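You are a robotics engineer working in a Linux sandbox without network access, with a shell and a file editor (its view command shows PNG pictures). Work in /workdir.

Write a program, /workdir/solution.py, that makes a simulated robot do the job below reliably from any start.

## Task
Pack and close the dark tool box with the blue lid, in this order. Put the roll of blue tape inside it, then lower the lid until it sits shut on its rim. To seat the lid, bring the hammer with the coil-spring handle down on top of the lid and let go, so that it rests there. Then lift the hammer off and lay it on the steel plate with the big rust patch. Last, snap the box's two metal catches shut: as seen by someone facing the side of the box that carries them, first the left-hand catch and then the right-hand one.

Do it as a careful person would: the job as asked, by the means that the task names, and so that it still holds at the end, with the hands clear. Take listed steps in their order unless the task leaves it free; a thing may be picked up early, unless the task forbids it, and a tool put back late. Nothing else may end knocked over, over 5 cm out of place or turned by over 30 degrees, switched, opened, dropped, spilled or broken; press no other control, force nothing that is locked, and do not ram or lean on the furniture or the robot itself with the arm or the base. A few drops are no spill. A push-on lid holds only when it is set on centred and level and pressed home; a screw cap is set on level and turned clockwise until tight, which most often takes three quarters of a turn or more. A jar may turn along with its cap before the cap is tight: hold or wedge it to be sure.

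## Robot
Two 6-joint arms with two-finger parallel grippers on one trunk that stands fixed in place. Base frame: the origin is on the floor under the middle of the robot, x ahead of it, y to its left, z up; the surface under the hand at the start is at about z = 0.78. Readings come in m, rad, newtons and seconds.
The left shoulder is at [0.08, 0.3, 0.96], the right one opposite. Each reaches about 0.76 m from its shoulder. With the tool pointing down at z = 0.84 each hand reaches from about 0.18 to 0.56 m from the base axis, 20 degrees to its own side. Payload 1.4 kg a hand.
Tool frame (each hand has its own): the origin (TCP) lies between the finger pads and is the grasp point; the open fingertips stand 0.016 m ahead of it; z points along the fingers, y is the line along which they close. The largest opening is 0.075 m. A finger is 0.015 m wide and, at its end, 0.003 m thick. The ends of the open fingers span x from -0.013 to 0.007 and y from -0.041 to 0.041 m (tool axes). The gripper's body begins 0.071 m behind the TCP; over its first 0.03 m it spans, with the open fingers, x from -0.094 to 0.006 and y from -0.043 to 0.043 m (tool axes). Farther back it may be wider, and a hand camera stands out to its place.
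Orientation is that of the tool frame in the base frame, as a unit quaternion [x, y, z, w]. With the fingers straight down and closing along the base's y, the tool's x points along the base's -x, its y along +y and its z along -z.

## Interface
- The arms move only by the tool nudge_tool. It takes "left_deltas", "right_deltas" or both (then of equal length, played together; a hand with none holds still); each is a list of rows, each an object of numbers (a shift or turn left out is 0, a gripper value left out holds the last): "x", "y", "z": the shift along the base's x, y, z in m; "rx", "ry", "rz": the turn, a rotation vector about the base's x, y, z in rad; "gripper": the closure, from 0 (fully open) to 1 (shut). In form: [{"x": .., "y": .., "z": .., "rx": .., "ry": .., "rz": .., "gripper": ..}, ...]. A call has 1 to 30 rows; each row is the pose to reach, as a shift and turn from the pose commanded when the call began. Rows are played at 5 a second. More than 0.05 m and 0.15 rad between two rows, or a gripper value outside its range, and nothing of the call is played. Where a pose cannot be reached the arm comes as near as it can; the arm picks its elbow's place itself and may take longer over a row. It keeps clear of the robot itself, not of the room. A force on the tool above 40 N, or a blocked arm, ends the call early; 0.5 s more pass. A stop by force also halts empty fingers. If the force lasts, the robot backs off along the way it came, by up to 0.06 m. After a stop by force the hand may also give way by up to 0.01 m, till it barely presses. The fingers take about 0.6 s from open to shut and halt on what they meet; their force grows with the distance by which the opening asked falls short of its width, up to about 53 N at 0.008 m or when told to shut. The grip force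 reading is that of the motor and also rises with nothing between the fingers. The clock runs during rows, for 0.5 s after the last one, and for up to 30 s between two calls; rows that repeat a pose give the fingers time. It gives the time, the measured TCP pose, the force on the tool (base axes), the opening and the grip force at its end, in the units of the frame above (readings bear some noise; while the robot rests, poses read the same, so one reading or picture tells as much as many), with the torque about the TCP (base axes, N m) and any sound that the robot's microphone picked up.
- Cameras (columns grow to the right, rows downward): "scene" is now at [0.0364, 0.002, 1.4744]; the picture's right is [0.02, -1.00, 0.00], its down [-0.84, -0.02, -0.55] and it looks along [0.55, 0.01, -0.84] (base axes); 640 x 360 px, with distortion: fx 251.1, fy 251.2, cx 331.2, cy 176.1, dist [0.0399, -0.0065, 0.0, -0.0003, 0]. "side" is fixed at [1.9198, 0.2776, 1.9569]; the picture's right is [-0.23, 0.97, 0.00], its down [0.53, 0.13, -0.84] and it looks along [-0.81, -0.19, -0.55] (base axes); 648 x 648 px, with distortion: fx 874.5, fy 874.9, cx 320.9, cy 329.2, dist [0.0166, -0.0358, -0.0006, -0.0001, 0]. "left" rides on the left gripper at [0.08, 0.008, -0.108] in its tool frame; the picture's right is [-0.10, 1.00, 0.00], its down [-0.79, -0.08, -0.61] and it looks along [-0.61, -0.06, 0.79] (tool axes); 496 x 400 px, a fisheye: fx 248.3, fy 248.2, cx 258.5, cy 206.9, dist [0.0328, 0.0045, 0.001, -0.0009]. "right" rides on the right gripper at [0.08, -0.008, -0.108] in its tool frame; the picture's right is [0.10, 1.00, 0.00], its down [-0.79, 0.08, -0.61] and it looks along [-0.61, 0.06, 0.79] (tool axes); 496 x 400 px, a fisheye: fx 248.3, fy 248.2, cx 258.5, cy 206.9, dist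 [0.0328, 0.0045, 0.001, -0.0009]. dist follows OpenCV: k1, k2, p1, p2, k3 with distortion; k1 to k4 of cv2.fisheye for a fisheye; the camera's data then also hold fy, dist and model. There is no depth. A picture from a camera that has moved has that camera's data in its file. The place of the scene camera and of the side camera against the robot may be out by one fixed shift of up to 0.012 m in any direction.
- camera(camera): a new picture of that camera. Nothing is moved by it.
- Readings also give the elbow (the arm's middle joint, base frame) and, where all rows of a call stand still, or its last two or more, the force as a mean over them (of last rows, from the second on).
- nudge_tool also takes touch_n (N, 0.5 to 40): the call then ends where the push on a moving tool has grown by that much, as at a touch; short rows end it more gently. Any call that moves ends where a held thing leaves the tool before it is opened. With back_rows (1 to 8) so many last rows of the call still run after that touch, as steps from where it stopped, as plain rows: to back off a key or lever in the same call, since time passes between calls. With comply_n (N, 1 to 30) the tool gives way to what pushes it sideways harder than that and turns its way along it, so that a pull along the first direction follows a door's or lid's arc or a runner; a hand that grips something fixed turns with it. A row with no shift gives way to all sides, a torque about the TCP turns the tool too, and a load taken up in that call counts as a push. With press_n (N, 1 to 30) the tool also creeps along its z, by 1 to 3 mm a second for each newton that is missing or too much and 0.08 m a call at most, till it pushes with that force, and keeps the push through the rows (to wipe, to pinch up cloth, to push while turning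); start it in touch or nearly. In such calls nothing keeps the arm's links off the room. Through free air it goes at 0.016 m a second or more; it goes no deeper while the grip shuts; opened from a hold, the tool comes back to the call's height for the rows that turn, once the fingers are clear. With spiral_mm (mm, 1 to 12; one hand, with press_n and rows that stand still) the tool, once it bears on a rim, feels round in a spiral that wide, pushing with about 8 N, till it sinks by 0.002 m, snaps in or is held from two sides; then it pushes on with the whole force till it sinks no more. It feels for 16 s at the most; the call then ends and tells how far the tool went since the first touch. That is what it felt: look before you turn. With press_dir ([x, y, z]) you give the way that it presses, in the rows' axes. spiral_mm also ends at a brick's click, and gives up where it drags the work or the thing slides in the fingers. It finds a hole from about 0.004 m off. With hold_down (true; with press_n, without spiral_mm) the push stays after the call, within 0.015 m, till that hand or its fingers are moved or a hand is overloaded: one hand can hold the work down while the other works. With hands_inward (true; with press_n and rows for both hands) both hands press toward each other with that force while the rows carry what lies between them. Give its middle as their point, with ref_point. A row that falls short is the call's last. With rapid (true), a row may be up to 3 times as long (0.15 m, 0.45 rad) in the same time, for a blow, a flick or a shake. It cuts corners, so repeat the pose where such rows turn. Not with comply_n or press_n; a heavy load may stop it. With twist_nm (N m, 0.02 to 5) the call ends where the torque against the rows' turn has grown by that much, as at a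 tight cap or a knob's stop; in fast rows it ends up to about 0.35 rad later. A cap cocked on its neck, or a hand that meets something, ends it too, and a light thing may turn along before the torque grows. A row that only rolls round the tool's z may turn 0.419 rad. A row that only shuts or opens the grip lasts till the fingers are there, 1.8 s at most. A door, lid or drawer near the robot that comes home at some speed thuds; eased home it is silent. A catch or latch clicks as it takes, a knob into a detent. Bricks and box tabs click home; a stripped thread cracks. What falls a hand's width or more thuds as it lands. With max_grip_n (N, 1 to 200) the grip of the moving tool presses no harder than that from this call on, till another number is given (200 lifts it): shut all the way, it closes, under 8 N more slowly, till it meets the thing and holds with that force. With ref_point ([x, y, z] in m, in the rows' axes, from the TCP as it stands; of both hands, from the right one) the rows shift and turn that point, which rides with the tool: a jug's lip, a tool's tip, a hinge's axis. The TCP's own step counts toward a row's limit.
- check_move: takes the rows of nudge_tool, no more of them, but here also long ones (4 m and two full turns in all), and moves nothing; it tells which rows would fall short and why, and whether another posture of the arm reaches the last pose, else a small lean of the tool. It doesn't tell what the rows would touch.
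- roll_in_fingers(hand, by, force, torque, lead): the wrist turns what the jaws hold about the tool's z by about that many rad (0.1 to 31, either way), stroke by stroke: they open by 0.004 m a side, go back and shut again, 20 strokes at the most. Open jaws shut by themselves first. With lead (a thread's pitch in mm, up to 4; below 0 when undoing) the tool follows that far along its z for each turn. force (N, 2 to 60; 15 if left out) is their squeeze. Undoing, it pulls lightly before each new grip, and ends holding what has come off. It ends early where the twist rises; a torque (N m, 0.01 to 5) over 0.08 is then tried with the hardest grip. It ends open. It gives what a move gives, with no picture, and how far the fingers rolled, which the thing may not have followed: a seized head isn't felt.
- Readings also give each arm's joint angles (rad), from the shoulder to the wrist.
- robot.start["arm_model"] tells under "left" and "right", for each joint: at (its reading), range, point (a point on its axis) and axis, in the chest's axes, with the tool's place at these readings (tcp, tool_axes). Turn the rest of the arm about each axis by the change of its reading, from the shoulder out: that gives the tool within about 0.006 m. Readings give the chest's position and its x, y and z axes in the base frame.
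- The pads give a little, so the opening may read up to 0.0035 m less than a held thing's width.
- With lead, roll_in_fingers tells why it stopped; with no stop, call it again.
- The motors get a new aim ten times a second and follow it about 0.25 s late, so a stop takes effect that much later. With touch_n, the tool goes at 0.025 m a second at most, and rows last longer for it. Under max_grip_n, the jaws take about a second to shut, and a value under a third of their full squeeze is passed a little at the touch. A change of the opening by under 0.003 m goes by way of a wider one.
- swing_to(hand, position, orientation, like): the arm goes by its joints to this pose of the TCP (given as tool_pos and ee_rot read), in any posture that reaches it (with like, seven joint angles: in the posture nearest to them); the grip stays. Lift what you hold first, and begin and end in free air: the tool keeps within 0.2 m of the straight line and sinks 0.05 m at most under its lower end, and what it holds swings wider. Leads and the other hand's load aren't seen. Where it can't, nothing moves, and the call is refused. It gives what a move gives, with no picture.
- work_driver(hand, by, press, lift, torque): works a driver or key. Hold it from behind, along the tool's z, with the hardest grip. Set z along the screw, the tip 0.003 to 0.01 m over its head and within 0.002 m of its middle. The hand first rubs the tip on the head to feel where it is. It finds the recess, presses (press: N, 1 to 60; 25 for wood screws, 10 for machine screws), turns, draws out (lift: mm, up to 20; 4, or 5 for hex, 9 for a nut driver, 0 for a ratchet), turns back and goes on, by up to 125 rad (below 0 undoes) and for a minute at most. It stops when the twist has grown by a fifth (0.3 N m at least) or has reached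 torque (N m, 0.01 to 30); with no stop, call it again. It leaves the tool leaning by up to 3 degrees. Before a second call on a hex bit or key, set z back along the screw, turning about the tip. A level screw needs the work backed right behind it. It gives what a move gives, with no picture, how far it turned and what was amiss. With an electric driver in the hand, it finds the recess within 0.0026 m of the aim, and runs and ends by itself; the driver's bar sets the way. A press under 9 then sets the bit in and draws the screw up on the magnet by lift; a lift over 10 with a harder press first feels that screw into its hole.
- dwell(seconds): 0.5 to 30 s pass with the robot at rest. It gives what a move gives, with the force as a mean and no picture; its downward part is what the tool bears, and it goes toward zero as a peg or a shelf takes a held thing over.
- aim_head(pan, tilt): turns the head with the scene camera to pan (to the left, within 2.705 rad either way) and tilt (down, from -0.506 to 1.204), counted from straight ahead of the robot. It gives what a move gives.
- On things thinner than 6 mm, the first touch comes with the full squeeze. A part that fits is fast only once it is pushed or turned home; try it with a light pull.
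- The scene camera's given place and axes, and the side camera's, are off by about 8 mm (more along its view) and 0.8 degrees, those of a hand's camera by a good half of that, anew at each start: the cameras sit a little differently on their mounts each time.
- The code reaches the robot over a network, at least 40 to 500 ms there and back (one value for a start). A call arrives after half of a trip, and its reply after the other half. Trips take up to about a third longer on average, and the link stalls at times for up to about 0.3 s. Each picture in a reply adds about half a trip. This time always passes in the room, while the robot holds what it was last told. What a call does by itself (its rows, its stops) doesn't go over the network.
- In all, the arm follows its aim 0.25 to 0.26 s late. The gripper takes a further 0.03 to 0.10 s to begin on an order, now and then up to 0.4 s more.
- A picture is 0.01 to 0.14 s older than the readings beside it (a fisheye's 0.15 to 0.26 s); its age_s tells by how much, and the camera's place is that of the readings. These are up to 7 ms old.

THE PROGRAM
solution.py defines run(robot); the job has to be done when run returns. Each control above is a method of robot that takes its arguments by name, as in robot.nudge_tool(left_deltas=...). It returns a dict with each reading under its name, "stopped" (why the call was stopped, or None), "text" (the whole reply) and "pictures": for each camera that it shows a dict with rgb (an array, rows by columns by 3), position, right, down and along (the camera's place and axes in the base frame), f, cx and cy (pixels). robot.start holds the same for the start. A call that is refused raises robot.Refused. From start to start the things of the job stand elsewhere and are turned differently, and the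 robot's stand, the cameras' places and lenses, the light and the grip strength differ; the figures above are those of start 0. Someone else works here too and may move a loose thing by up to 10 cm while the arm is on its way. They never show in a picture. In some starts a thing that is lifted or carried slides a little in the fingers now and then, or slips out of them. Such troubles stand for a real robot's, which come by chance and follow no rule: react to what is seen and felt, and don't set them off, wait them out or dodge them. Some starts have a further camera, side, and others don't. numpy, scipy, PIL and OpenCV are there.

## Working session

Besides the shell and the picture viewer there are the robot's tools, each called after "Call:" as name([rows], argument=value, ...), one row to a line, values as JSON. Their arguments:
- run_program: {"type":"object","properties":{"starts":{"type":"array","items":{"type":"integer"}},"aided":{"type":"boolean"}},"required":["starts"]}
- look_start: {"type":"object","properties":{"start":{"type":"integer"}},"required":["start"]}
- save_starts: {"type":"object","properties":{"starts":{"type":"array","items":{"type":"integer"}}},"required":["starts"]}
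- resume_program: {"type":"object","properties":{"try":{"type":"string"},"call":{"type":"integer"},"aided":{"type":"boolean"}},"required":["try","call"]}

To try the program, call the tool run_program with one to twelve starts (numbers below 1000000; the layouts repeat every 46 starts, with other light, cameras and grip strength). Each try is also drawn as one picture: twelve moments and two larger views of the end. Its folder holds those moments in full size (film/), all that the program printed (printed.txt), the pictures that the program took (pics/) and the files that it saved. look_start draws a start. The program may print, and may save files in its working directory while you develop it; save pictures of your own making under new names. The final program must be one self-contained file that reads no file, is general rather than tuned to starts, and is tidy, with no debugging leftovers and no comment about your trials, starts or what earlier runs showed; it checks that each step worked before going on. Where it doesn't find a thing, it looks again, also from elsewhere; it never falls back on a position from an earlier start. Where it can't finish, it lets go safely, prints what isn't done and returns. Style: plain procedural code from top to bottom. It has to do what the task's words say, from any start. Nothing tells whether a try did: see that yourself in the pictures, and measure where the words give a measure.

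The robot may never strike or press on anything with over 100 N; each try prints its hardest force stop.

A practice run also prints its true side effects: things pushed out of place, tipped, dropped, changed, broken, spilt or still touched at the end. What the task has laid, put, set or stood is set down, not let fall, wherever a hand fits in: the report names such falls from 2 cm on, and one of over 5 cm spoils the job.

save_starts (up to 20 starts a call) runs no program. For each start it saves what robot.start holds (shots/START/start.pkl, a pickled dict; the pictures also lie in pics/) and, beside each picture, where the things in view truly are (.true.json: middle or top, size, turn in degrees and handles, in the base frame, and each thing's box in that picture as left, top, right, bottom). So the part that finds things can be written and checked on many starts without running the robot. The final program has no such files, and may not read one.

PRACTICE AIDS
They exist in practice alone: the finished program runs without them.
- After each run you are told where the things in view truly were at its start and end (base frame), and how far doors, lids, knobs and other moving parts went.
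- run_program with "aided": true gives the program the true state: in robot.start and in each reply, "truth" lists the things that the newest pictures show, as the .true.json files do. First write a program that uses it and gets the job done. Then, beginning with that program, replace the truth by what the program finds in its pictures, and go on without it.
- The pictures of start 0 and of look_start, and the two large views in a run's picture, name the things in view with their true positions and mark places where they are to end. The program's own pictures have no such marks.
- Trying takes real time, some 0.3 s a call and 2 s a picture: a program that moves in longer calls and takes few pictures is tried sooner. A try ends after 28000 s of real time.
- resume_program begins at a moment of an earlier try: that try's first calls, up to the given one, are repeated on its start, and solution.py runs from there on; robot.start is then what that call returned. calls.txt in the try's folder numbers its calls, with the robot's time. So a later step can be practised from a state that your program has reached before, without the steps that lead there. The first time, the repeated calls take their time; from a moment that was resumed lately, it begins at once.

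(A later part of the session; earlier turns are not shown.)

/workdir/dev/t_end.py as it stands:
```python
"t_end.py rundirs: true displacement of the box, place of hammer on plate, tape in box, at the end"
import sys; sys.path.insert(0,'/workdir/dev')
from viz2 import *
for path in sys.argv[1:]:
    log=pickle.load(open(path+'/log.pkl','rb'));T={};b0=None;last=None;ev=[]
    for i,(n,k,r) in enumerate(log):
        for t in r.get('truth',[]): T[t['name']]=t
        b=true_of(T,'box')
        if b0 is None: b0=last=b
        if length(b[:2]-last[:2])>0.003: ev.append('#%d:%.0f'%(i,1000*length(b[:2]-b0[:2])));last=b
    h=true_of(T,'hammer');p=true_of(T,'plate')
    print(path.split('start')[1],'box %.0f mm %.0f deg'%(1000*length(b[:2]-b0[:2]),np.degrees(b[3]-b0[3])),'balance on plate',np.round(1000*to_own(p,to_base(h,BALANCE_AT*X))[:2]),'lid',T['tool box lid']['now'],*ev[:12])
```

Call:
run_program(starts=[167,213,140,181,31,25,27,28,30,32], aided=true)

```text
start 167: the program ran to its end; ended at 453 s after 214 calls; force stops 0; side effects: none; picture: runs/015_start167/film.png
truly, at the start (base frame, m): masking tape middle [0.308, 0.072, 0.792], turned -47.0 degrees; tool box middle [0.654, 0.052, 0.841], turned 160.0 degrees; tool box lid middle [0.593, -0.112, 0.998], turned to 105.0 degrees (shut 0.0, open 105.0); chipping hammer middle [0.455, 0.354, 0.794], turned -20.0 degrees; rusty base plate middle [0.453, -0.232, 0.784], turned -103.0 degrees; left tool box catch middle [0.804, 0.134, 0.879], turned to 90.0 degrees (shut 0.0, open 90.0); right tool box catch middle [0.594, 0.212, 0.879], turned to 90.0 degrees (shut 0.0, open 90.0); tube offcut middle [0.51, -0.47, 0.792], turned 110.0 degrees; tube offcut middle [0.595, -0.45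, 0.792], turned -170.0 degrees; tube offcut middle [0.55, -0.535, 0.792], turned 150.0 degrees; fine grinding disc middle [0.498, 0.57, 0.789], turned 120.0 degrees; small bolt middle [0.374, 0.65, 0.784], turned 90.0 degrees; small bolt middle [0.414, 0.65, 0.784], turned 90.0 degrees; offcut tin middle [0.55, -0.67, 0.835], turned 90.0 degrees; coarse grinding disc middle [0.807, 0.333, 0.797], turned -171.0 degrees; wire brush middle [0.65, 0.6, 0.8], turned 90.0 degrees
truly, at the end (base frame, m): masking tape middle [0.648, 0.023, 0.796], turned -32.0 degrees; tool box middle [0.647, 0.021, 0.841], turned 165.0 degrees; tool box lid middle [0.648, 0.022, 0.947], turned to -0.0 degrees (shut 0.0, open 105.0); chipping hammer middle [0.477, -0.231, 0.8], turned -129.0 degrees; rusty base plate middle [0.453, -0.232, 0.784], turned -103.0 degrees; left tool box catch middle [0.785, 0.102, 0.901], turned to 0.0 degrees (shut 0.0, open 90.0); right tool box catch middle [0.568, 0.159, 0.901], turned to 0.0 degrees (shut 0.0, open 90.0); vice jaw middle [0.198, -0.71, 0.85], slid to -0.0 (shut 0.0, open 0.08); vice screw bar middle [0.123, -0.71, 0.826], turned to -0.0 degrees (shut 0.0, open 200.0); small bolt middle [0.374, 0.65, 0.784], turned 90.0 degrees; small bolt middle [0.414, 0.65, 0.784], turned 90.0 degrees; tube offcut middle [0.51, -0.47, 0.792], turned 110.0 degrees; fine grinding disc middle [0.498, 0.57, 0.789], turned 120.0 degrees; tube offcut middle [0.55, -0.535, 0.792], turned 150.0 degrees; offcut tin middle [0.55, -0.67, 0.835], turned 90.0 degrees; tube offcut middle [0.595, -0.45, 0.792], turned -170.0 degrees
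truly, parts that move: tool box lid turns from 0 (shut) to 105 (open) degrees: 105 at the start, -0 to 105 on the way, -0 at the end; left tool box catch turns from 0 (shut) to 90 (open) degrees: 90 at the start, 0 to 90 on the way, 0 at the end; right tool box catch turns from 0 (shut) to 90 (open) degrees: 90 at the start, -0 to 90 on the way, 0 at the end; socket switch turns from -10 (shut) to 10 (open) degrees: 10 at the start, 10 to 10 on the way, 10 at the end; spindle lock button slides from 0 (shut) to 4 (open) mm: -0 at the start, -0 to -0 on the way, -0 at the end; grinder switch slides from 0 (shut) to 10 (open) mm: -0 at the start, -0 to -0 on the way, -0 at the end; vice jaw slides from 0 (shut) to 80 (open) mm: -0 at the start, -0 to -0 on the way, -0 at the end; vice screw bar turns from 0 (shut) to 200 (open) degrees: -0 at the start, -0 to -0 on the way, -0 at the end
Trouble, trying to rest the hammer on the lid: the fingers didn't get down beside the hammer

start 213: the program ran to its end; ended at 395 s after 195 calls; force stops 0; side effects: none; picture: runs/015_start213/film.png
truly, at the start (base frame, m): masking tape middle [0.308, 0.072, 0.792], turned -47.0 degrees; tool box middle [0.654, 0.052, 0.841], turned 160.0 degrees; tool box lid middle [0.593, -0.112, 0.998], turned to 105.0 degrees (shut 0.0, open 105.0); chipping hammer middle [0.455, 0.354, 0.794], turned -20.0 degrees; rusty base plate middle [0.453, -0.232, 0.784], turned -103.0 degrees; left tool box catch middle [0.804, 0.134, 0.879], turned to 90.0 degrees (shut 0.0, open 90.0); right tool box catch middle [0.594, 0.212, 0.879], turned to 90.0 degrees (shut 0.0, open 90.0); tube offcut middle [0.51, -0.47, 0.792], turned 110.0 degrees; tube offcut middle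 [0.595, -0.45, 0.792], turned -170.0 degrees; tube offcut middle [0.55, -0.535, 0.792], turned 150.0 degrees; fine grinding disc middle [0.498, 0.57, 0.789], turned 120.0 degrees; small bolt middle [0.374, 0.65, 0.784], turned 90.0 degrees; small bolt middle [0.414, 0.65, 0.784], turned 90.0 degrees; offcut tin middle [0.55, -0.67, 0.835], turned 90.0 degrees; coarse grinding disc middle [0.807, 0.333, 0.797], turned -171.0 degrees; wire brush middle [0.65, 0.6, 0.8], turned 90.0 degrees
truly, at the end (base frame, m): masking tape middle [0.646, 0.016, 0.796], turned -8.0 degrees; tool box middle [0.647, 0.016, 0.841], turned 164.0 degrees; tool box lid middle [0.648, 0.018, 0.947], turned to -0.0 degrees (shut 0.0, open 105.0); chipping hammer middle [0.44, -0.258, 0.801], turned 80.0 degrees; rusty base plate middle [0.453, -0.232, 0.784], turned -103.0 degrees; left tool box catch middle [0.786, 0.096, 0.901], turned to 0.0 degrees (shut 0.0, open 90.0); right tool box catch middle [0.57, 0.156, 0.901], turned to 0.0 degrees (shut 0.0, open 90.0); vice jaw middle [0.198, -0.71, 0.85], slid to -0.0 (shut 0.0, open 0.08); vice screw bar middle [0.123, -0.71, 0.826], turned to -0.0 degrees (shut 0.0, open 200.0); small bolt middle [0.374, 0.65, 0.784], turned 90.0 degrees; small bolt middle [0.414, 0.65, 0.784], turned 90.0 degrees; tube offcut middle [0.51, -0.47, 0.792], turned 110.0 degrees; fine grinding disc middle [0.498, 0.57, 0.789], turned 120.0 degrees; tube offcut middle [0.55, -0.535, 0.792], turned 150.0 degrees; offcut tin middle [0.55, -0.67, 0.835], turned 90.0 degrees; tube offcut middle [0.595, -0.45, 0.792], turned -170.0 degrees
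truly, parts that move: tool box lid turns from 0 (shut) to 105 (open) degrees: 105 at the start, -0 to 105 on the way, -0 at the end; left tool box catch turns from 0 (shut) to 90 (open) degrees: 90 at the start, 0 to 90 on the way, 0 at the end; right tool box catch turns from 0 (shut) to 90 (open) degrees: 90 at the start, -0 to 90 on the way, 0 at the end; socket switch turns from -10 (shut) to 10 (open) degrees: 10 at the start, 10 to 10 on the way, 10 at the end; vice jaw slides from 0 (shut) to 80 (open) mm: -0 at the start, -0 to -0 on the way, -0 at the end; vice screw bar turns from 0 (shut) to 200 (open) degrees: -0 at the start, -0 to -0 on the way, -0 at the end; spindle lock button slides from 0 (shut) to 4 (open) mm: -0 at the start, -0 to -0 on the way, -0 at the end; grinder switch slides from 0 (shut) to 10 (open) mm: -0 at the start, -0 to -0 on the way, -0 at the end

start 140: the program ran to its end; ended at 420 s after 191 calls; force stops 0; side effects: none; picture: runs/015_start140/film.png
truly, at the start (base frame, m): masking tape middle [0.344, 0.015, 0.792], turned -102.0 degrees; tool box middle [0.643, -0.091, 0.841], turned 168.0 degrees; tool box lid middle [0.605, -0.261, 0.998], turned to 105.0 degrees (shut 0.0, open 105.0); chipping hammer middle [0.457, 0.253, 0.794], turned -19.0 degrees; rusty base plate middle [0.513, -0.391, 0.784], turned -152.0 degrees; left tool box catch middle [0.78, 0.011, 0.879], turned to 90.0 degrees (shut 0.0, open 90.0); right tool box catch middle [0.562, 0.06, 0.879], turned to 90.0 degrees (shut 0.0, open 90.0); fine grinding disc middle [0.498, 0.47, 0.789], turned 120.0 degrees; small bolt middle [0.414, 0.55, 0.784], turned 90.0 degrees; small bolt middle [0.374, 0.55, 0.784],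 turned 90.0 degrees; wire brush middle [0.65, 0.5, 0.8], turned 90.0 degrees; tube offcut middle [0.51, -0.57, 0.792], turned 110.0 degrees; fibre sanding disc middle [0.518, 0.631, 0.782], turned 120.0 degrees; fibre sanding disc middle [0.509, 0.641, 0.784], turned 160.0 degrees; tube offcut middle [0.595, -0.55, 0.792], turned -170.0 degrees; flat file middle [0.73, 0.508, 0.789], turned 90.0 degrees
truly, at the end (base frame, m): masking tape middle [0.661, -0.127, 0.796], turned 177.0 degrees; tool box middle [0.645, -0.127, 0.841], turned 177.0 degrees; tool box lid middle [0.645, -0.125, 0.947], turned to -0.0 degrees (shut 0.0, open 105.0); chipping hammer middle [0.549, -0.382, 0.801], turned -156.0 degrees; rusty base plate middle [0.513, -0.391, 0.784], turned -152.0 degrees; left tool box catch middle [0.762, -0.019, 0.901], turned to 0.0 degrees (shut 0.0, open 90.0); right tool box catch middle [0.539, -0.008, 0.901], turned to 0.1 degrees (shut 0.0, open 90.0); socket switch middle [0.274, 0.695, 0.834], turned to 10.0 degrees (shut -10.0, open 10.0); small bolt middle [0.374, 0.55, 0.784], turned 90.0 degrees; small bolt middle [0.414, 0.55, 0.784], turned 90.0 degrees; grinder plug middle [0.275, 0.78, 0.842], turned 90.0 degrees; vice jaw middle [0.198, -0.81, 0.85], slid to -0.0 (shut 0.0, open 0.08); vice screw bar middle [0.123, -0.81, 0.826], turned to -0.0 degrees (shut 0.0, open 200.0); fine grinding disc middle [0.498, 0.47, 0.789], turned 120.0 degrees; tube offcut middle [0.51, -0.57, 0.792], turned 110.0 degrees; fibre sanding disc middle [0.509, 0.641, 0.784], turned 160.0 degrees
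truly, parts that move: tool box lid turns from 0 (shut) to 105 (open) degrees: 105 at the start, -0 to 105 on the way, -0 at the end; left tool box catch turns from 0 (shut) to 90 (open) degrees: 90 at the start, -0 to 90 on the way, 0 at the end; right tool box catch turns from 0 (shut) to 90 (open) degrees: 90 at the start, 0.1 to 90 on the way, 0.1 at the end; socket switch turns from -10 (shut) to 10 (open) degrees: 10 at the start, 10 to 10 on the way, 10 at the end; vice jaw slides from 0 (shut) to 80 (open) mm: -0 at the start, -0 to -0 on the way, -0 at the end; vice screw bar turns from 0 (shut) to 200 (open) degrees: -0 at the start, -0 to -0 on the way, -0 at the end; spindle lock button slides from 0 (shut) to 4 (open) mm: -0 at the start, -0 to -0 on the way, -0 at the end; grinder switch slides from 0 (shut) to 10 (open) mm: -0 at the start, -0 to -0 on the way, -0 at the end

start 181: the program ran to its end; ended at 548 s after 236 calls; force stops 7, the hardest at 40 N; side effects: none; picture: runs/015_start181/film.png
truly, at the start (base frame, m): masking tape middle [0.358, 0.05, 0.792], turned -156.0 degrees; tool box middle [0.668, -0.12, 0.841], turned 180.0 degrees; tool box lid middle [0.668, -0.295, 0.998], turned to 105.0 degrees (shut 0.0, open 105.0); chipping hammer middle [0.617, 0.154, 0.794], turned -94.0 degrees; rusty base plate middle [0.507, -0.477, 0.784], turned 68.0 degrees; left tool box catch middle [0.78, 0.01, 0.879], turned to 90.0 degrees (shut 0.0, open 90.0); right tool box catch middle [0.556, 0.01, 0.879], turned to 90.0 degrees (shut 0.0, open 90.0); fine grinding disc middle [0.548, 0.42, 0.789], turned 120.0 degrees; small bolt middle [0.424, 0.5, 0.784], turned 90.0 degrees; small bolt middle [0.464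, 0.5, 0.784], turned 90.0 degrees; fibre sanding disc middle [0.568, 0.581, 0.782], turned 120.0 degrees; fibre sanding disc middle [0.559, 0.591, 0.784], turned 160.0 degrees; wire brush middle [0.7, 0.45, 0.8], turned 90.0 degrees; fibre sanding disc middle [0.588, 0.634, 0.781], turned 90.0 degrees; tube offcut middle [0.56, -0.62, 0.792], turned 110.0 degrees; flat file middle [0.78, 0.458, 0.789], turned 90.0 degrees
truly, at the end (base frame, m): masking tape middle [0.64, -0.136, 0.796], turned 170.0 degrees; tool box middle [0.659, -0.125, 0.841], turned 179.0 degrees; tool box lid middle [0.659, -0.123, 0.947], turned to -0.0 degrees (shut 0.0, open 105.0); chipping hammer middle [0.493, -0.497, 0.8], turned 80.0 degrees; rusty base plate middle [0.507, -0.477, 0.784], turned 68.0 degrees; left tool box catch middle [0.773, -0.013, 0.901], turned to 0.0 degrees (shut 0.0, open 90.0); right tool box catch middle [0.549, -0.009, 0.901], turned to 0.0 degrees (shut 0.0, open 90.0); small bolt middle [0.424, 0.5, 0.784], turned 90.0 degrees; small bolt middle [0.464, 0.5, 0.784], turned 90.0 degrees; vice jaw middle [0.248, -0.86, 0.85], slid to -0.0 (shut 0.0, open 0.08); vice screw bar middle [0.173, -0.86, 0.826], turned to -0.0 degrees (shut 0.0, open 200.0); fine grinding disc middle [0.548, 0.42, 0.789], turned 120.0 degrees; fibre sanding disc middle [0.559, 0.591, 0.784], turned 160.0 degrees; fibre sanding disc middle [0.568, 0.581, 0.782], turned 120.0 degrees; tube offcut middle [0.56, -0.62, 0.792], turned 110.0 degrees
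truly, parts that move: tool box lid turns from 0 (shut) to 105 (open) degrees: 105 at the start, -0 to 105 on the way, -0 at the end; left tool box catch turns from 0 (shut) to 90 (open) degrees: 90 at the start, 0 to 90 on the way, 0 at the end; right tool box catch turns from 0 (shut) to 90 (open) degrees: 90 at the start, -0 to 90 on the way, 0 at the end; vice jaw slides from 0 (shut) to 80 (open) mm: -0 at the start, -0 to -0 on the way, -0 at the end; vice screw bar turns from 0 (shut) to 200 (open) degrees: -0 at the start, -0 to -0 on the way, -0 at the end; socket switch turns from -10 (shut) to 10 (open) degrees: 10 at the start, 10 to 10 on the way, 10 at the end; spindle lock button slides from 0 (shut) to 4 (open) mm: -0 at the start, -0 to -0 on the way, -0 at the end; grinder switch slides from 0 (shut) to 10 (open) mm: -0 at the start, -0 to -0 on the way, -0 at the end
Trouble, trying to rest the hammer on the lid: the left hand was stopped: stopped in row 1 (left hand): the force on the tool passed its limit at 40 N (the readings are f
Trouble, trying to rest the hammer on the lid: the left hand was stopped: stopped in row 2 (left hand): the force on the tool passed its limit at 40 N (the readings are f
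Trouble, trying to rest the hammer on the lid: the left hand was stopped: stopped in row 1 (left hand): the force on the tool passed its limit at 40 N (the readings are f
Trouble, trying to rest the hammer on the lid: the left hand was stopped: stopped in row 2 (left hand): the force on the tool passed its limit at 40 N (the readings are f

start 31: the program ran to its end; ended at 369 s after 174 calls; force stops 10, the hardest at 40 N; side effects: none; picture: runs/015_start31/film.png
truly, at the start (base frame, m): masking tape middle [0.263, 0.054, 0.792], turned -75.0 degrees; tool box middle [0.62, -0.008, 0.841], turned 169.0 degrees; tool box lid middle [0.585, -0.179, 0.998], turned to 105.0 degrees (shut 0.0, open 105.0); chipping hammer middle [0.536, 0.226, 0.794], turned -180.0 degrees; rusty base plate middle [0.487, -0.291, 0.784], turned -33.0 degrees; left tool box catch middle [0.755, 0.097, 0.879], turned to 90.0 degrees (shut 0.0, open 90.0); right tool box catch middle [0.536, 0.141, 0.879], turned to 90.0 degrees (shut 0.0, open 90.0); fine grinding disc middle [0.448, 0.47, 0.789], turned 120.0 degrees; small bolt middle [0.364, 0.55, 0.784], turned 90.0 degrees; small bolt middle [0.324, 0.55, 0.784], turned 90.0 degrees; tube offcut middle [0.46, -0.57, 0.792], turned 110.0 degrees; tube offcut middle [0.545, -0.55, 0.792], turned -170.0 degrees; wire brush middle [0.6, 0.5, 0.8], turned 90.0 degrees; fibre sanding disc middle [0.468, 0.631, 0.782], turned 120.0 degrees; fibre sanding disc middle [0.459, 0.641, 0.784], turned 160.0 degrees; flat file middle [0.68, 0.508, 0.789], turned 90.0 degrees
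truly, at the end (base frame, m): masking tape middle [0.615, -0.017, 0.796], turned -32.0 degrees; tool box middle [0.614, -0.012, 0.841], turned 167.0 degrees; tool box lid middle [0.615, -0.01, 0.947], turned to -0.0 degrees (shut 0.0, open 105.0); chipping hammer middle [0.591, 0.037, 0.973], turned 179.0 degrees; rusty base plate middle [0.487, -0.291, 0.784], turned -33.0 degrees; left tool box catch middle [0.752, 0.09, 0.879], turned to 90.0 degrees (shut 0.0, open 90.0); right tool box catch middle [0.533, 0.139, 0.879], turned to 90.0 degrees (shut 0.0, open 90.0); socket switch middle [0.224, 0.695, 0.834], turned to 10.0 degrees (shut -10.0, open 10.0); small bolt middle [0.324, 0.55, 0.784], turned 90.0 degrees; small bolt middle [0.364, 0.55, 0.784], turned 90.0 degrees; tube offcut middle [0.46, -0.57, 0.792], turned 110.0 degrees; fine grinding disc middle [0.448, 0.47, 0.789], turned 120.0 degrees; vice jaw middle [0.148, -0.81, 0.85], slid to -0.0 (shut 0.0, open 0.08); fibre sanding disc middle [0.459, 0.641, 0.784], turned 160.0 degrees; fibre sanding disc middle [0.468, 0.631, 0.782], turned 120.0 degrees; tube offcut middle [0.5, -0.635, 0.792], turned 150.0 degrees
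truly, parts that move: tool box lid turns from 0 (shut) to 105 (open) degrees: 105 at the start, -0 to 105 on the way, -0 at the end; left tool box catch turns from 0 (shut) to 90 (open) degrees: 90 at the start, 90 to 90 on the way, 90 at the end; right tool box catch turns from 0 (shut) to 90 (open) degrees: 90 at the start, 90 to 90 on the way, 90 at the end; socket switch turns from -10 (shut) to 10 (open) degrees: 10 at the start, 10 to 10 on the way, 10 at the end; vice jaw slides from 0 (shut) to 80 (open) mm: -0 at the start, -0 to -0 on the way, -0 at the end; spindle lock button slides from 0 (shut) to 4 (open) mm: -0 at the start, -0 to -0 on the way, -0 at the end; vice screw bar turns from 0 (shut) to 200 (open) degrees: -0 at the start, -0 to -0 on the way, -0 at the end; grinder switch slides from 0 (shut) to 10 (open) mm: -0 at the start, -0 to -0 on the way, -0 at the end
Trouble, trying to put the tape in the box: the tape isn't where it was
Trouble, trying to lay the hammer on the plate: the right hand was stopped: stopped in row 3 (right hand): the force on the tool passed its limit at 40 N (the readings ar
Trouble, trying to lay the hammer on the plate: the right hand was stopped: stopped in row 3 (right hand): the force on the tool passed its limit at 40 N (the readings ar
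Trouble, trying to lay the hammer on the plate: the right hand was stopped: stopped in row 5 (right hand): the force on the tool passed its limit at 40 N (the readings ar
Trouble, trying to lay the hammer on the plate: the right hand was stopped: stopped in row 4 (right hand): the force on the tool passed its limit at 40 N (the readings ar
Trouble, trying to lay the hammer on the plate: the right hand was stopped: stopped in row 2 (right hand): the force on the tool passed its limit at 40 N (the readings ar
Trouble, trying to lay the hammer on the plate: the right hand was stopped: stopped in row 3 (right hand): the force on the tool passed its limit at 40 N (the readings ar
Not done: lay the hammer on the plate; snap the left catch; snap the right catch; draw the hands clear

start 25: the program ran to its end; ended at 334 s after 148 calls; force stops 0; side effects: none; picture: runs/015_start25/film.png
truly, at the start (base frame, m): masking tape middle [0.363, 0.169, 0.792], turned 90.0 degrees; tool box middle [0.535, -0.035, 0.841], turned 174.0 degrees; tool box lid middle [0.515, -0.208, 0.998], turned to 105.0 degrees (shut 0.0, open 105.0); chipping hammer middle [0.481, 0.337, 0.794], turned 166.0 degrees; rusty base plate middle [0.391, -0.37, 0.784], turned 73.0 degrees; left tool box catch middle [0.661, 0.081, 0.879], turned to 90.0 degrees (shut 0.0, open 90.0); right tool box catch middle [0.438, 0.106, 0.879], turned to 90.0 degrees (shut 0.0, open 90.0); tube offcut middle [0.56, -0.42, 0.792], turned 110.0 degrees; tube offcut middle [0.645, -0.4, 0.792], turned -170.0 degrees; tube offcut middle [0.6, -0.485, 0.792], turned 150.0 degrees; fine grinding disc middle [0.548, 0.62, 0.789], turned 120.0 degrees; offcut tin middle [0.6, -0.62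, 0.835], turned 90.0 degrees; vice jaw middle [0.248, -0.66, 0.85], slid to -0.0 (shut 0.0, open 0.08); small bolt middle [0.424, 0.7, 0.784], turned 90.0 degrees; small bolt middle [0.464, 0.7, 0.784], turned 90.0 degrees; vice screw bar middle [0.173, -0.66, 0.826], turned to -0.0 degrees (shut 0.0, open 200.0)
truly, at the end (base frame, m): masking tape middle [0.526, -0.045, 0.796], turned 50.0 degrees; tool box middle [0.539, -0.031, 0.841], turned 174.0 degrees; tool box lid middle [0.539, -0.029, 0.947], turned to -0.0 degrees (shut 0.0, open 105.0); chipping hammer middle [0.389, -0.363, 0.8], turned -113.0 degrees; rusty base plate middle [0.391, -0.37, 0.784], turned 73.0 degrees; left tool box catch middle [0.662, 0.071, 0.901], turned to 0.0 degrees (shut 0.0, open 90.0); right tool box catch middle [0.439, 0.094, 0.901], turned to 0.0 degrees (shut 0.0, open 90.0); vice jaw middle [0.248, -0.66, 0.85], slid to -0.0 (shut 0.0, open 0.08); vice screw bar middle [0.173, -0.66, 0.826], turned to -0.0 degrees (shut 0.0, open 200.0); small bolt middle [0.424, 0.7, 0.784], turned 90.0 degrees; small bolt middle [0.464, 0.7, 0.784], turned 90.0 degrees; fine grinding disc middle [0.548, 0.62, 0.789], turned 120.0 degrees; tube offcut middle [0.56, -0.42, 0.792], turned 110.0 degrees; offcut tin middle [0.6, -0.62, 0.835], turned 90.0 degrees
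truly, parts that move: tool box lid turns from 0 (shut) to 105 (open) degrees: 105 at the start, -0 to 105 on the way, -0 at the end; left tool box catch turns from 0 (shut) to 90 (open) degrees: 90 at the start, -0 to 90 on the way, 0 at the end; right tool box catch turns from 0 (shut) to 90 (open) degrees: 90 at the start, -0 to 90 on the way, 0 at the end; vice jaw slides from 0 (shut) to 80 (open) mm: -0 at the start, -0 to -0 on the way, -0 at the end; vice screw bar turns from 0 (shut) to 200 (open) degrees: -0 at the start, -0 to -0 on the way, -0 at the end; socket switch turns from -10 (shut) to 10 (open) degrees: 10 at the start, 10 to 10 on the way, 10 at the end; spindle lock button slides from 0 (shut) to 4 (open) mm: -0 at the start, -0 to -0 on the way, -0 at the end

start 27: the program ran to its end; ended at 290 s after 147 calls; force stops 0; side effects: none; picture: runs/015_start27/film.png
truly, at the start (base frame, m): masking tape middle [0.293, 0.1, 0.792], turned 90.0 degrees; tool box middle [0.501, -0.07, 0.841], turned 180.0 degrees; tool box lid middle [0.501, -0.245, 0.998], turned to 105.0 degrees (shut 0.0, open 105.0); chipping hammer middle [0.407, 0.265, 0.794], turned -167.0 degrees; rusty base plate middle [0.461, -0.337, 0.784], turned -29.0 degrees; left tool box catch middle [0.613, 0.06, 0.879], turned to 90.0 degrees (shut 0.0, open 90.0); right tool box catch middle [0.389, 0.06, 0.879], turned to 90.0 degrees (shut 0.0, open 90.0); fine grinding disc middle [0.448, 0.47, 0.789], turned 120.0 degrees; tube offcut middle [0.46, -0.57, 0.792], turned 110.0 degrees; tube offcut middle [0.545, -0.55, 0.792], turned -170.0 degrees; small bolt middle [0.364, 0.55, 0.784], turned 90.0 degrees; tube offcut middle [0.5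, -0.635, 0.792], turned 150.0 degrees; small bolt middle [0.324, 0.55, 0.784], turned 90.0 degrees; wire brush middle [0.6, 0.5, 0.8], turned 90.0 degrees; fibre sanding disc middle [0.468, 0.631, 0.782], turned 120.0 degrees; fibre sanding disc middle [0.459, 0.641, 0.784], turned 160.0 degrees
truly, at the end (base frame, m): masking tape middle [0.477, -0.094, 0.796], turned 11.0 degrees; tool box middle [0.501, -0.069, 0.841], turned 180.0 degrees; tool box lid middle [0.501, -0.067, 0.947], turned to -0.0 degrees (shut 0.0, open 105.0); chipping hammer middle [0.486, -0.358, 0.801], turned 157.0 degrees; rusty base plate middle [0.461, -0.337, 0.784], turned -29.0 degrees; left tool box catch middle [0.613, 0.045, 0.901], turned to 0.0 degrees (shut 0.0, open 90.0); right tool box catch middle [0.389, 0.045, 0.901], turned to 0.1 degrees (shut 0.0, open 90.0); small bolt middle [0.324, 0.55, 0.784], turned 90.0 degrees; small bolt middle [0.364, 0.55, 0.784], turned 90.0 degrees; grinder plug middle [0.225, 0.78, 0.842], turned 90.0 degrees; fine grinding disc middle [0.448, 0.47, 0.789], turned 120.0 degrees; tube offcut middle [0.46, -0.57, 0.792], turned 110.0 degrees; vice jaw middle [0.148, -0.81, 0.85], slid to -0.0 (shut 0.0, open 0.08); fibre sanding disc middle [0.459, 0.641, 0.784], turned 160.0 degrees; fibre sanding disc middle [0.468, 0.631, 0.782], turned 120.0 degrees; tube offcut middle [0.5, -0.635, 0.792], turned 150.0 degrees
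truly, parts that move: tool box lid turns from 0 (shut) to 105 (open) degrees: 105 at the start, -0 to 105 on the way, -0 at the end; left tool box catch turns from 0 (shut) to 90 (open) degrees: 90 at the start, -0 to 90 on the way, 0 at the end; right tool box catch turns from 0 (shut) to 90 (open) degrees: 90 at the start, 0.1 to 90 on the way, 0.1 at the end; vice jaw slides from 0 (shut) to 80 (open) mm: -0 at the start, -0 to -0 on the way, -0 at the end; vice screw bar turns from 0 (shut) to 200 (open) degrees: -0 at the start, -0 to -0 on the way, -0 at the end; socket switch turns from -10 (shut) to 10 (open) degrees: 10 at the start, 10 to 10 on the way, 10 at the end; spindle lock button slides from 0 (shut) to 4 (open) mm: -0 at the start, -0 to -0 on the way, -0 at the end

start 28: the program ran to its end; ended at 325 s after 149 calls; force stops 0; side effects: none; picture: runs/015_start28/film.png
truly, at the start (base frame, m): masking tape middle [0.336, 0.162, 0.792], turned -14.0 degrees; tool box middle [0.552, -0.053, 0.841], turned -171.0 degrees; tool box lid middle [0.58, -0.225, 0.998], turned to 105.0 degrees (shut 0.0, open 105.0); chipping hammer middle [0.443, 0.37, 0.794], turned 1.0 degrees; rusty base plate middle [0.347, -0.299, 0.784], turned 40.0 degrees; left tool box catch middle [0.642, 0.093, 0.879], turned to 90.0 degrees (shut 0.0, open 90.0); right tool box catch middle [0.421, 0.057, 0.879], turned to 90.0 degrees (shut 0.0, open 90.0); tube offcut middle [0.51, -0.47, 0.792], turned 110.0 degrees; tube offcut middle [0.55, -0.535, 0.792], turned 150.0 degrees; tube offcut middle [0.595, -0.45, 0.792], turned -170.0 degrees; fine grinding disc middle [0.498, 0.57, 0.789], turned 120.0 degrees; offcut tin middle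 [0.55, -0.67, 0.835], turned 90.0 degrees; vice jaw middle [0.198, -0.71, 0.85], slid to -0.0 (shut 0.0, open 0.08); small bolt middle [0.414, 0.65, 0.784], turned 90.0 degrees; small bolt middle [0.374, 0.65, 0.784], turned 90.0 degrees; vice screw bar middle [0.123, -0.71, 0.826], turned to -0.0 degrees (shut 0.0, open 200.0)
truly, at the end (base frame, m): masking tape middle [0.554, -0.072, 0.796], turned -74.0 degrees; tool box middle [0.553, -0.053, 0.841], turned -171.0 degrees; tool box lid middle [0.552, -0.051, 0.947], turned to -0.0 degrees (shut 0.0, open 105.0); chipping hammer middle [0.376, -0.294, 0.801], turned -149.0 degrees; rusty base plate middle [0.347, -0.299, 0.784], turned 40.0 degrees; left tool box catch middle [0.645, 0.077, 0.901], turned to 0.0 degrees (shut 0.0, open 90.0); right tool box catch middle [0.424, 0.041, 0.901], turned to 0.0 degrees (shut 0.0, open 90.0); vice jaw middle [0.198, -0.71, 0.85], slid to -0.0 (shut 0.0, open 0.08); vice screw bar middle [0.123, -0.71, 0.826], turned to -0.0 degrees (shut 0.0, open 200.0); small bolt middle [0.374, 0.65, 0.784], turned 90.0 degrees; small bolt middle [0.414, 0.65, 0.784], turned 90.0 degrees; socket switch middle [0.274, 0.795, 0.834], turned to 10.0 degrees (shut -10.0, open 10.0); fine grinding disc middle [0.498, 0.57, 0.789], turned 120.0 degrees; tube offcut middle [0.51, -0.47, 0.792], turned 110.0 degrees; grinder plug middle [0.275, 0.88, 0.842], turned 90.0 degrees; tube offcut middle [0.55, -0.535, 0.792], turned 150.0 degrees
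truly, parts that move: tool box lid turns from 0 (shut) to 105 (open) degrees: 105 at the start, -0 to 105 on the way, -0 at the end; left tool box catch turns from 0 (shut) to 90 (open) degrees: 90 at the start, -0 to 90 on the way, 0 at the end; right tool box catch turns from 0 (shut) to 90 (open) degrees: 90 at the start, -0 to 90 on the way, 0 at the end; vice jaw slides from 0 (shut) to 80 (open) mm: -0 at the start, -0 to -0 on the way, -0 at the end; vice screw bar turns from 0 (shut) to 200 (open) degrees: -0 at the start, -0 to -0 on the way, -0 at the end; socket switch turns from -10 (shut) to 10 (open) degrees: 10 at the start, 10 to 10 on the way, 10 at the end

start 30: the program ran to its end; ended at 414 s after 188 calls; force stops 1, the hardest at 40 N; side effects: none; picture: runs/015_start30/film.png
truly, at the start (base frame, m): masking tape middle [0.399, 0.15, 0.792], turned 90.0 degrees; tool box middle [0.614, -0.067, 0.841], turned 171.0 degrees; tool box lid middle [0.585, -0.239, 0.998], turned to 105.0 degrees (shut 0.0, open 105.0); chipping hammer middle [0.585, 0.264, 0.794], turned 90.0 degrees; rusty base plate middle [0.39, -0.383, 0.784], turned 121.0 degrees; left tool box catch middle [0.746, 0.042, 0.879], turned to 90.0 degrees (shut 0.0, open 90.0); right tool box catch middle [0.525, 0.079, 0.879], turned to 90.0 degrees (shut 0.0, open 90.0); fine grinding disc middle [0.548, 0.52, 0.789], turned 120.0 degrees; small bolt middle [0.424, 0.6, 0.784], turned 90.0 degrees; small bolt middle [0.464, 0.6, 0.784], turned 90.0 degrees; tube offcut middle [0.56, -0.52, 0.792], turned 110.0 degrees; tube offcut middle [0.645, -0.5, 0.792], turned -170.0 degrees; tube offcut middle [0.6, -0.585, 0.792], turned 150.0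 degrees; wire brush middle [0.7, 0.55, 0.8], turned 90.0 degrees; fibre sanding disc middle [0.568, 0.681, 0.782], turned 120.0 degrees; fibre sanding disc middle [0.559, 0.691, 0.784], turned 160.0 degrees
truly, at the end (base frame, m): masking tape middle [0.627, -0.072, 0.796], turned 15.0 degrees; tool box middle [0.617, -0.066, 0.841], turned 171.0 degrees; tool box lid middle [0.617, -0.065, 0.947], turned to -0.0 degrees (shut 0.0, open 105.0); chipping hammer middle [0.392, -0.395, 0.8], turned 118.0 degrees; rusty base plate middle [0.39, -0.383, 0.784], turned 121.0 degrees; left tool box catch middle [0.744, 0.03, 0.901], turned to 0.0 degrees (shut 0.0, open 90.0); right tool box catch middle [0.523, 0.063, 0.901], turned to 0.0 degrees (shut 0.0, open 90.0); vice jaw middle [0.248, -0.76, 0.85], slid to -0.0 (shut 0.0, open 0.08); vice screw bar middle [0.173, -0.76, 0.826], turned to -0.0 degrees (shut 0.0, open 200.0); small bolt middle [0.424, 0.6, 0.784], turned 90.0 degrees; small bolt middle [0.464, 0.6, 0.784], turned 90.0 degrees; fine grinding disc middle [0.548, 0.52, 0.789], turned 120.0 degrees; tube offcut middle [0.56, -0.52, 0.792], turned 110.0 degrees; fibre sanding disc middle [0.559, 0.691, 0.784], turned 160.0 degrees; fibre sanding disc middle [0.568, 0.681, 0.782], turned 120.0 degrees
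truly, parts that move: tool box lid turns from 0 (shut) to 105 (open) degrees: 105 at the start, -0 to 105 on the way, -0 at the end; left tool box catch turns from 0 (shut) to 90 (open) degrees: 90 at the start, -0 to 90 on the way, 0 at the end; right tool box catch turns from 0 (shut) to 90 (open) degrees: 90 at the start, -0 to 90 on the way, 0 at the end; socket switch turns from -10 (shut) to 10 (open) degrees: 10 at the start, 10 to 10 on the way, 10 at the end; vice jaw slides from 0 (shut) to 80 (open) mm: -0 at the start, -0 to -0 on the way, -0 at the end; vice screw bar turns from 0 (shut) to 200 (open) degrees: -0 at the start, -0 to -0 on the way, -0 at the end; spindle lock button slides from 0 (shut) to 4 (open) mm: -0 at the start, -0 to -0 on the way, -0 at the end
Trouble, trying to rest the hammer on the lid: the left hand was stopped: stopped in row 4 (left hand): the force on the tool passed its limit at 40 N (the readings are f

start 32: the program ran to its end; ended at 676 s after 235 calls; force stops 0; side effects: none; picture: runs/015_start32/film.png
truly, at the start (base frame, m): masking tape middle [0.249, 0.039, 0.792], turned -7.0 degrees; tool box middle [0.528, -0.07, 0.841], turned 180.0 degrees; tool box lid middle [0.528, -0.245, 0.998], turned to 105.0 degrees (shut 0.0, open 105.0); chipping hammer middle [0.487, 0.225, 0.794], turned -85.0 degrees; rusty base plate middle [0.528, -0.285, 0.784], turned -69.0 degrees; left tool box catch middle [0.64, 0.06, 0.879], turned to 90.0 degrees (shut 0.0, open 90.0); right tool box catch middle [0.416, 0.06, 0.879], turned to 90.0 degrees (shut 0.0, open 90.0); fine grinding disc middle [0.448, 0.47, 0.789], turned 120.0 degrees; tube offcut middle [0.46, -0.57, 0.792], turned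 110.0 degrees; tube offcut middle [0.545, -0.55, 0.792], turned -170.0 degrees; small bolt middle [0.364, 0.55, 0.784], turned 90.0 degrees; tube offcut middle [0.5, -0.635, 0.792], turned 150.0 degrees; small bolt middle [0.324, 0.55, 0.784], turned 90.0 degrees; wire brush middle [0.6, 0.5, 0.8], turned 90.0 degrees; fibre sanding disc middle [0.468, 0.631, 0.782], turned 120.0 degrees; flat file middle [0.68, 0.508, 0.789], turned 90.0 degrees
truly, at the end (base frame, m): masking tape middle [0.514, -0.059, 0.796], turned -107.0 degrees; tool box middle [0.554, -0.07, 0.841], turned 176.0 degrees; tool box lid middle [0.554, -0.068, 0.947], turned to -0.0 degrees (shut 0.0, open 105.0); chipping hammer middle [0.466, -0.26, 0.796], turned -17.0 degrees; rusty base plate middle [0.528, -0.285, 0.784], turned -69.0 degrees; left tool box catch middle [0.675, 0.051, 0.879], turned to 90.0 degrees (shut 0.0, open 90.0); right tool box catch middle [0.452, 0.068, 0.879], turned to 88.9 degrees (shut 0.0, open 90.0); small bolt middle [0.324, 0.55, 0.784], turned 90.0 degrees; small bolt middle [0.364, 0.55, 0.784], turned 90.0 degrees; tube offcut middle [0.46, -0.57, 0.792], turned 110.0 degrees; fine grinding disc middle [0.448, 0.47, 0.789], turned 120.0 degrees; vice jaw middle [0.148, -0.81, 0.85], slid to -0.0 (shut 0.0, open 0.08); fibre sanding disc middle [0.459, 0.641, 0.784], turned 160.0 degrees; fibre sanding disc middle [0.468, 0.631, 0.782], turned 120.0 degrees; tube offcut middle [0.5, -0.635, 0.792], turned 150.0 degrees; vice screw bar middle [0.073, -0.81, 0.826], turned to -0.0 degrees (shut 0.0, open 200.0)
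truly, parts that move: tool box lid turns from 0 (shut) to 105 (open) degrees: 105 at the start, -0 to 105 on the way, -0 at the end; left tool box catch turns from 0 (shut) to 90 (open) degrees: 90 at the start, 90 to 90 on the way, 90 at the end; right tool box catch turns from 0 (shut) to 90 (open) degrees: 90 at the start, 88.7 to 90 on the way, 88.9 at the end; socket switch turns from -10 (shut) to 10 (open) degrees: 10 at the start, 10 to 10 on the way, 10 at the end; vice jaw slides from 0 (shut) to 80 (open) mm: -0 at the start, -0 to -0 on the way, -0 at the end; vice screw bar turns from 0 (shut) to 200 (open) degrees: -0 at the start, -0 to -0 on the way, -0 at the end; spindle lock button slides from 0 (shut) to 4 (open) mm: -0 at the start, -0 to -0 on the way, -0 at the end
Trouble, trying to lay the hammer on the plate: the hammer doesn't lie well on the plate
Trouble, trying to lay the hammer on the plate: the fingers didn't get down beside the hammer
Trouble, trying to lay the hammer on the plate: the hammer isn't where it was
Trouble, trying to lay the hammer on the plate: the hammer isn't where it was
Trouble, trying to lay the hammer on the plate: the hammer isn't where it was
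Trouble, trying to lay the hammer on the plate: the hammer isn't where it was
Not done: lay the hammer on the plate; snap the left catch; snap the right catch; draw the hands clear
```

```bash
cd /workdir && python3 dev/t_end.py runs/015_*; echo; sed -n '/Done: shut/,$p' runs/015_start31/dev.txt | cut -c1-200 | head -60
```

```text
140 box 36 mm 9 deg balance on plate [-0.  6.] lid -0.0 #147:4 #148:11 #149:16 #150:25 #151:33 #152:36
167 box 32 mm 5 deg balance on plate [26.  7.] lid -0.0 #44:9 #45:2 #46:2 #168:7 #169:14 #170:21 #171:32 #190:32
181 box 10 mm -1 deg balance on plate [11. 13.] lid -0.0 #46:6 #48:10
213 box 37 mm 4 deg balance on plate [-8. -9.] lid -0.0 #44:14 #45:6 #46:1 #150:6 #151:15 #152:25 #153:32 #154:36 #174:36
25 box 6 mm 0 deg balance on plate [-30.   8.] lid -0.0 #45:6
27 box 1 mm 0 deg balance on plate [ -4. -10.] lid -0.0
28 box 1 mm 0 deg balance on plate [-10.  -9.] lid -0.0
30 box 3 mm 0 deg balance on plate [25.  3.] lid -0.0 #42:3
31 box 7 mm -2 deg balance on plate [-122.  313.] lid -0.0 #57:7
32 box 26 mm -4 deg balance on plate [-23. -21.] lid -0.0 #20:10 #21:15 #23:20 #25:23 #170:26

Done: shut the lid
   #66 t132 find_box [0.9] err [ -3 -16   0   0] lid 0.00
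   #67 t132 find hammer [1.0, 0.52] err [  6 -15   0   0] 
   plan_seating 6s 0.78 left hold [ 0.044 -0.001  0.017] [-0.601  0.175 -0.78 ] place [-0.029  0.054  0.177  3.338]
   #70 t151 sight left hammer [0.86] err [ 9  0  0 -1] 
   #72 t153 sight left hammer 0.008 [0.84] err [ 4  1  8 -1] 
   #76 t160 touch 3 calls 3 moved [  4.  -0. -26.] z 0.8023 above -2
   #79 t164 shut left 0.0085
   #83 t171 sight left box 0.01 [0.74] err [-3 -5  4 -1] lid 0.00
   #89 t181 touch 7 calls 2 moved [  6.  -4. -22.] z 0.9819 above 4
   #94 t189 find_box [0.91] err [ -3 -16   0   0] lid 0.00
   #95 t189 find hammer [0.64, 1.0, 1.0] err [ -3 -10   4   1] 
Done: rest the hammer on the lid
   #96 t189 find_box [0.91] err [ -4 -16   0   0] lid 0.00
   #97 t189 find hammer [0.64, 1.0, 1.0] err [ -2 -12   4   1] 
   #98 t189 find plate [0.92] err [  8 -20   0   3] 
   plan_laying 2s 0.50 right hold [0.046 0.001 0.017] [-0.652 -0.181 -0.736] place [-0.025  0.004  0.008 -0.168]
   #101 t214 sight right hammer [0.95, 0.96] err [ 5 27 16  3] 
   #102  row 4 (row 4: the arm can't take that pose from this posture; short by 0.011 m and 0.017 rad)
   #103  row 2 (row 2: the arm can't take that pose from this posture; short by 0.008 m and 0.017 rad)
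   #104 stopped in row 3 (right hand): the force on the tool passed its limit at 40 N (the reading row 2 (row 2: the arm can't take that pose from this posture; short by 0.008 m and 0.017 rad) 1, the 
   #105  1, the hardest at 40 N
   #106  row 2 (row 2: the arm can't take that pose from this posture; short by 0.008 m and 0.017 rad) 1, the hardest at 40 N
   #107 stopped in row 3 (right hand): the force on the tool passed its limit at 40 N (the reading row 2 (row 2: the arm can't take that pose from this posture; short by 0.015 m and 0.017 rad) 2, the 
Trouble, trying to lay the hammer on the plate: the right hand was stopped: stopped in row 3 (right hand): the force on the tool passed its limit at 40 N (the readings are from after the stop); the co
   #108  2, the hardest at 40 N
   #109 t228 find_box [0.9] err [ -3 -16   0   0] lid 0.00
   #110 t228 find hammer [0.64, 1.0, 1.0] err [  0 -11   4   1] 
   #111 t228 find plate [0.92, 0.93] err [  5 -21   0   3] 
   plan_laying 2s 0.51 right hold [0.046 0.001 0.017] [-0.654 -0.182 -0.734] place [-0.025  0.002  0.008 -0.098]
   #112  2, the hardest at 40 N
   #113  2, the hardest at 40 N
   #114 t246 sight right hammer [0.93, 0.88] err [ 2 26 16  3] 
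   #115  row 3 (row 3: the arm can't take that pose from this posture; short by 0.005 m and 0.0 rad) 2, the hardest at 40 N
   #116  row 2 (row 2: the arm can't take that pose from this posture; short by 0.008 m and 0.017 rad) 2, the hardest at 40 N
   #117 stopped in row 3 (right hand): the force on the tool passed its limit at 40 N (the reading row 2 (row 2: the arm can't take that pose from this posture; short by 0.008 m and 0.035 rad) 3, the 
   #118  3, the hardest at 40 N
   #119 stopped in row 3 (right hand): the force on the tool passed its limit at 40 N (the reading row 3 (row 3: the arm can't take that pose from this posture; short by 0.008 m and 0.017 rad) 4, the 
Trouble, trying to lay the hammer on the plate: the right hand was stopped: stopped in row 3 (right hand): the force on the tool passed its limit at 40 N (the readings are from after the stop); the co
   #120  4, the hardest at 40 N
   #121 t258 find_box [0.91] err [ -4 -16   0   1] lid 0.00
   #122 t258 find hammer [0.64, 1.0, 1.0] err [-3 -8  4  1] 
   #123 t258 find plate [0.92, 0.92] err [  8 -20   0   3] 
   plan_laying 2s 0.50 right hold [0.046 0.001 0.017] [-0.652 -0.188 -0.735] place [-0.025  0.001  0.008 -0.021]
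   #124  4, the hardest at 40 N
   #125  4, the hardest at 40 N
   #126 t274 sight right hammer [0.94, 0.75] err [ 0 22 14  3] 
   #127  row 4 (row 4: the arm can't take that pose from this posture; short by 0.003 m and 0.0 rad) 4, the hardest at 40 N
   #128  4, the hardest at 40 N
   #129 t277 sight right hammer 0.008 [0.38, 0.37, 0.37] FAILED 
   #130  4, the hardest at 40 N
   #131 stopped in row 5 (right hand): the force on the tool passed its limit at 40 N (the reading 5, the hardest at 40 N the force on the tool passed its limit at 40 N (the readings are from after th
Trouble, trying to lay the hammer on the plate: the right hand was stopped: stopped in row 5 (right hand): the force on the tool passed its limit at 40 N (the readings are from after the stop); the co
   #132  5, the hardest at 40 N
   #133 t287 find_box [0.9] err [ -3 -16   0   0] lid 0.00
   #134 t287 find hammer [0.65, 1.0, 1.0] err [ -2 -10   4   1] 
   #135 t287 find plate [0.92, 0.93] err [  5 -21   0   3] 
   plan_laying 2s 0.50 right hold [0.046 0.001 0.017] [-0.652 -0.184 -0.735] place [-0.025  0.001  0.008 -0.045]
   #136  5, the hardest at 40 N
   #137  5, the hardest at 40 N
```

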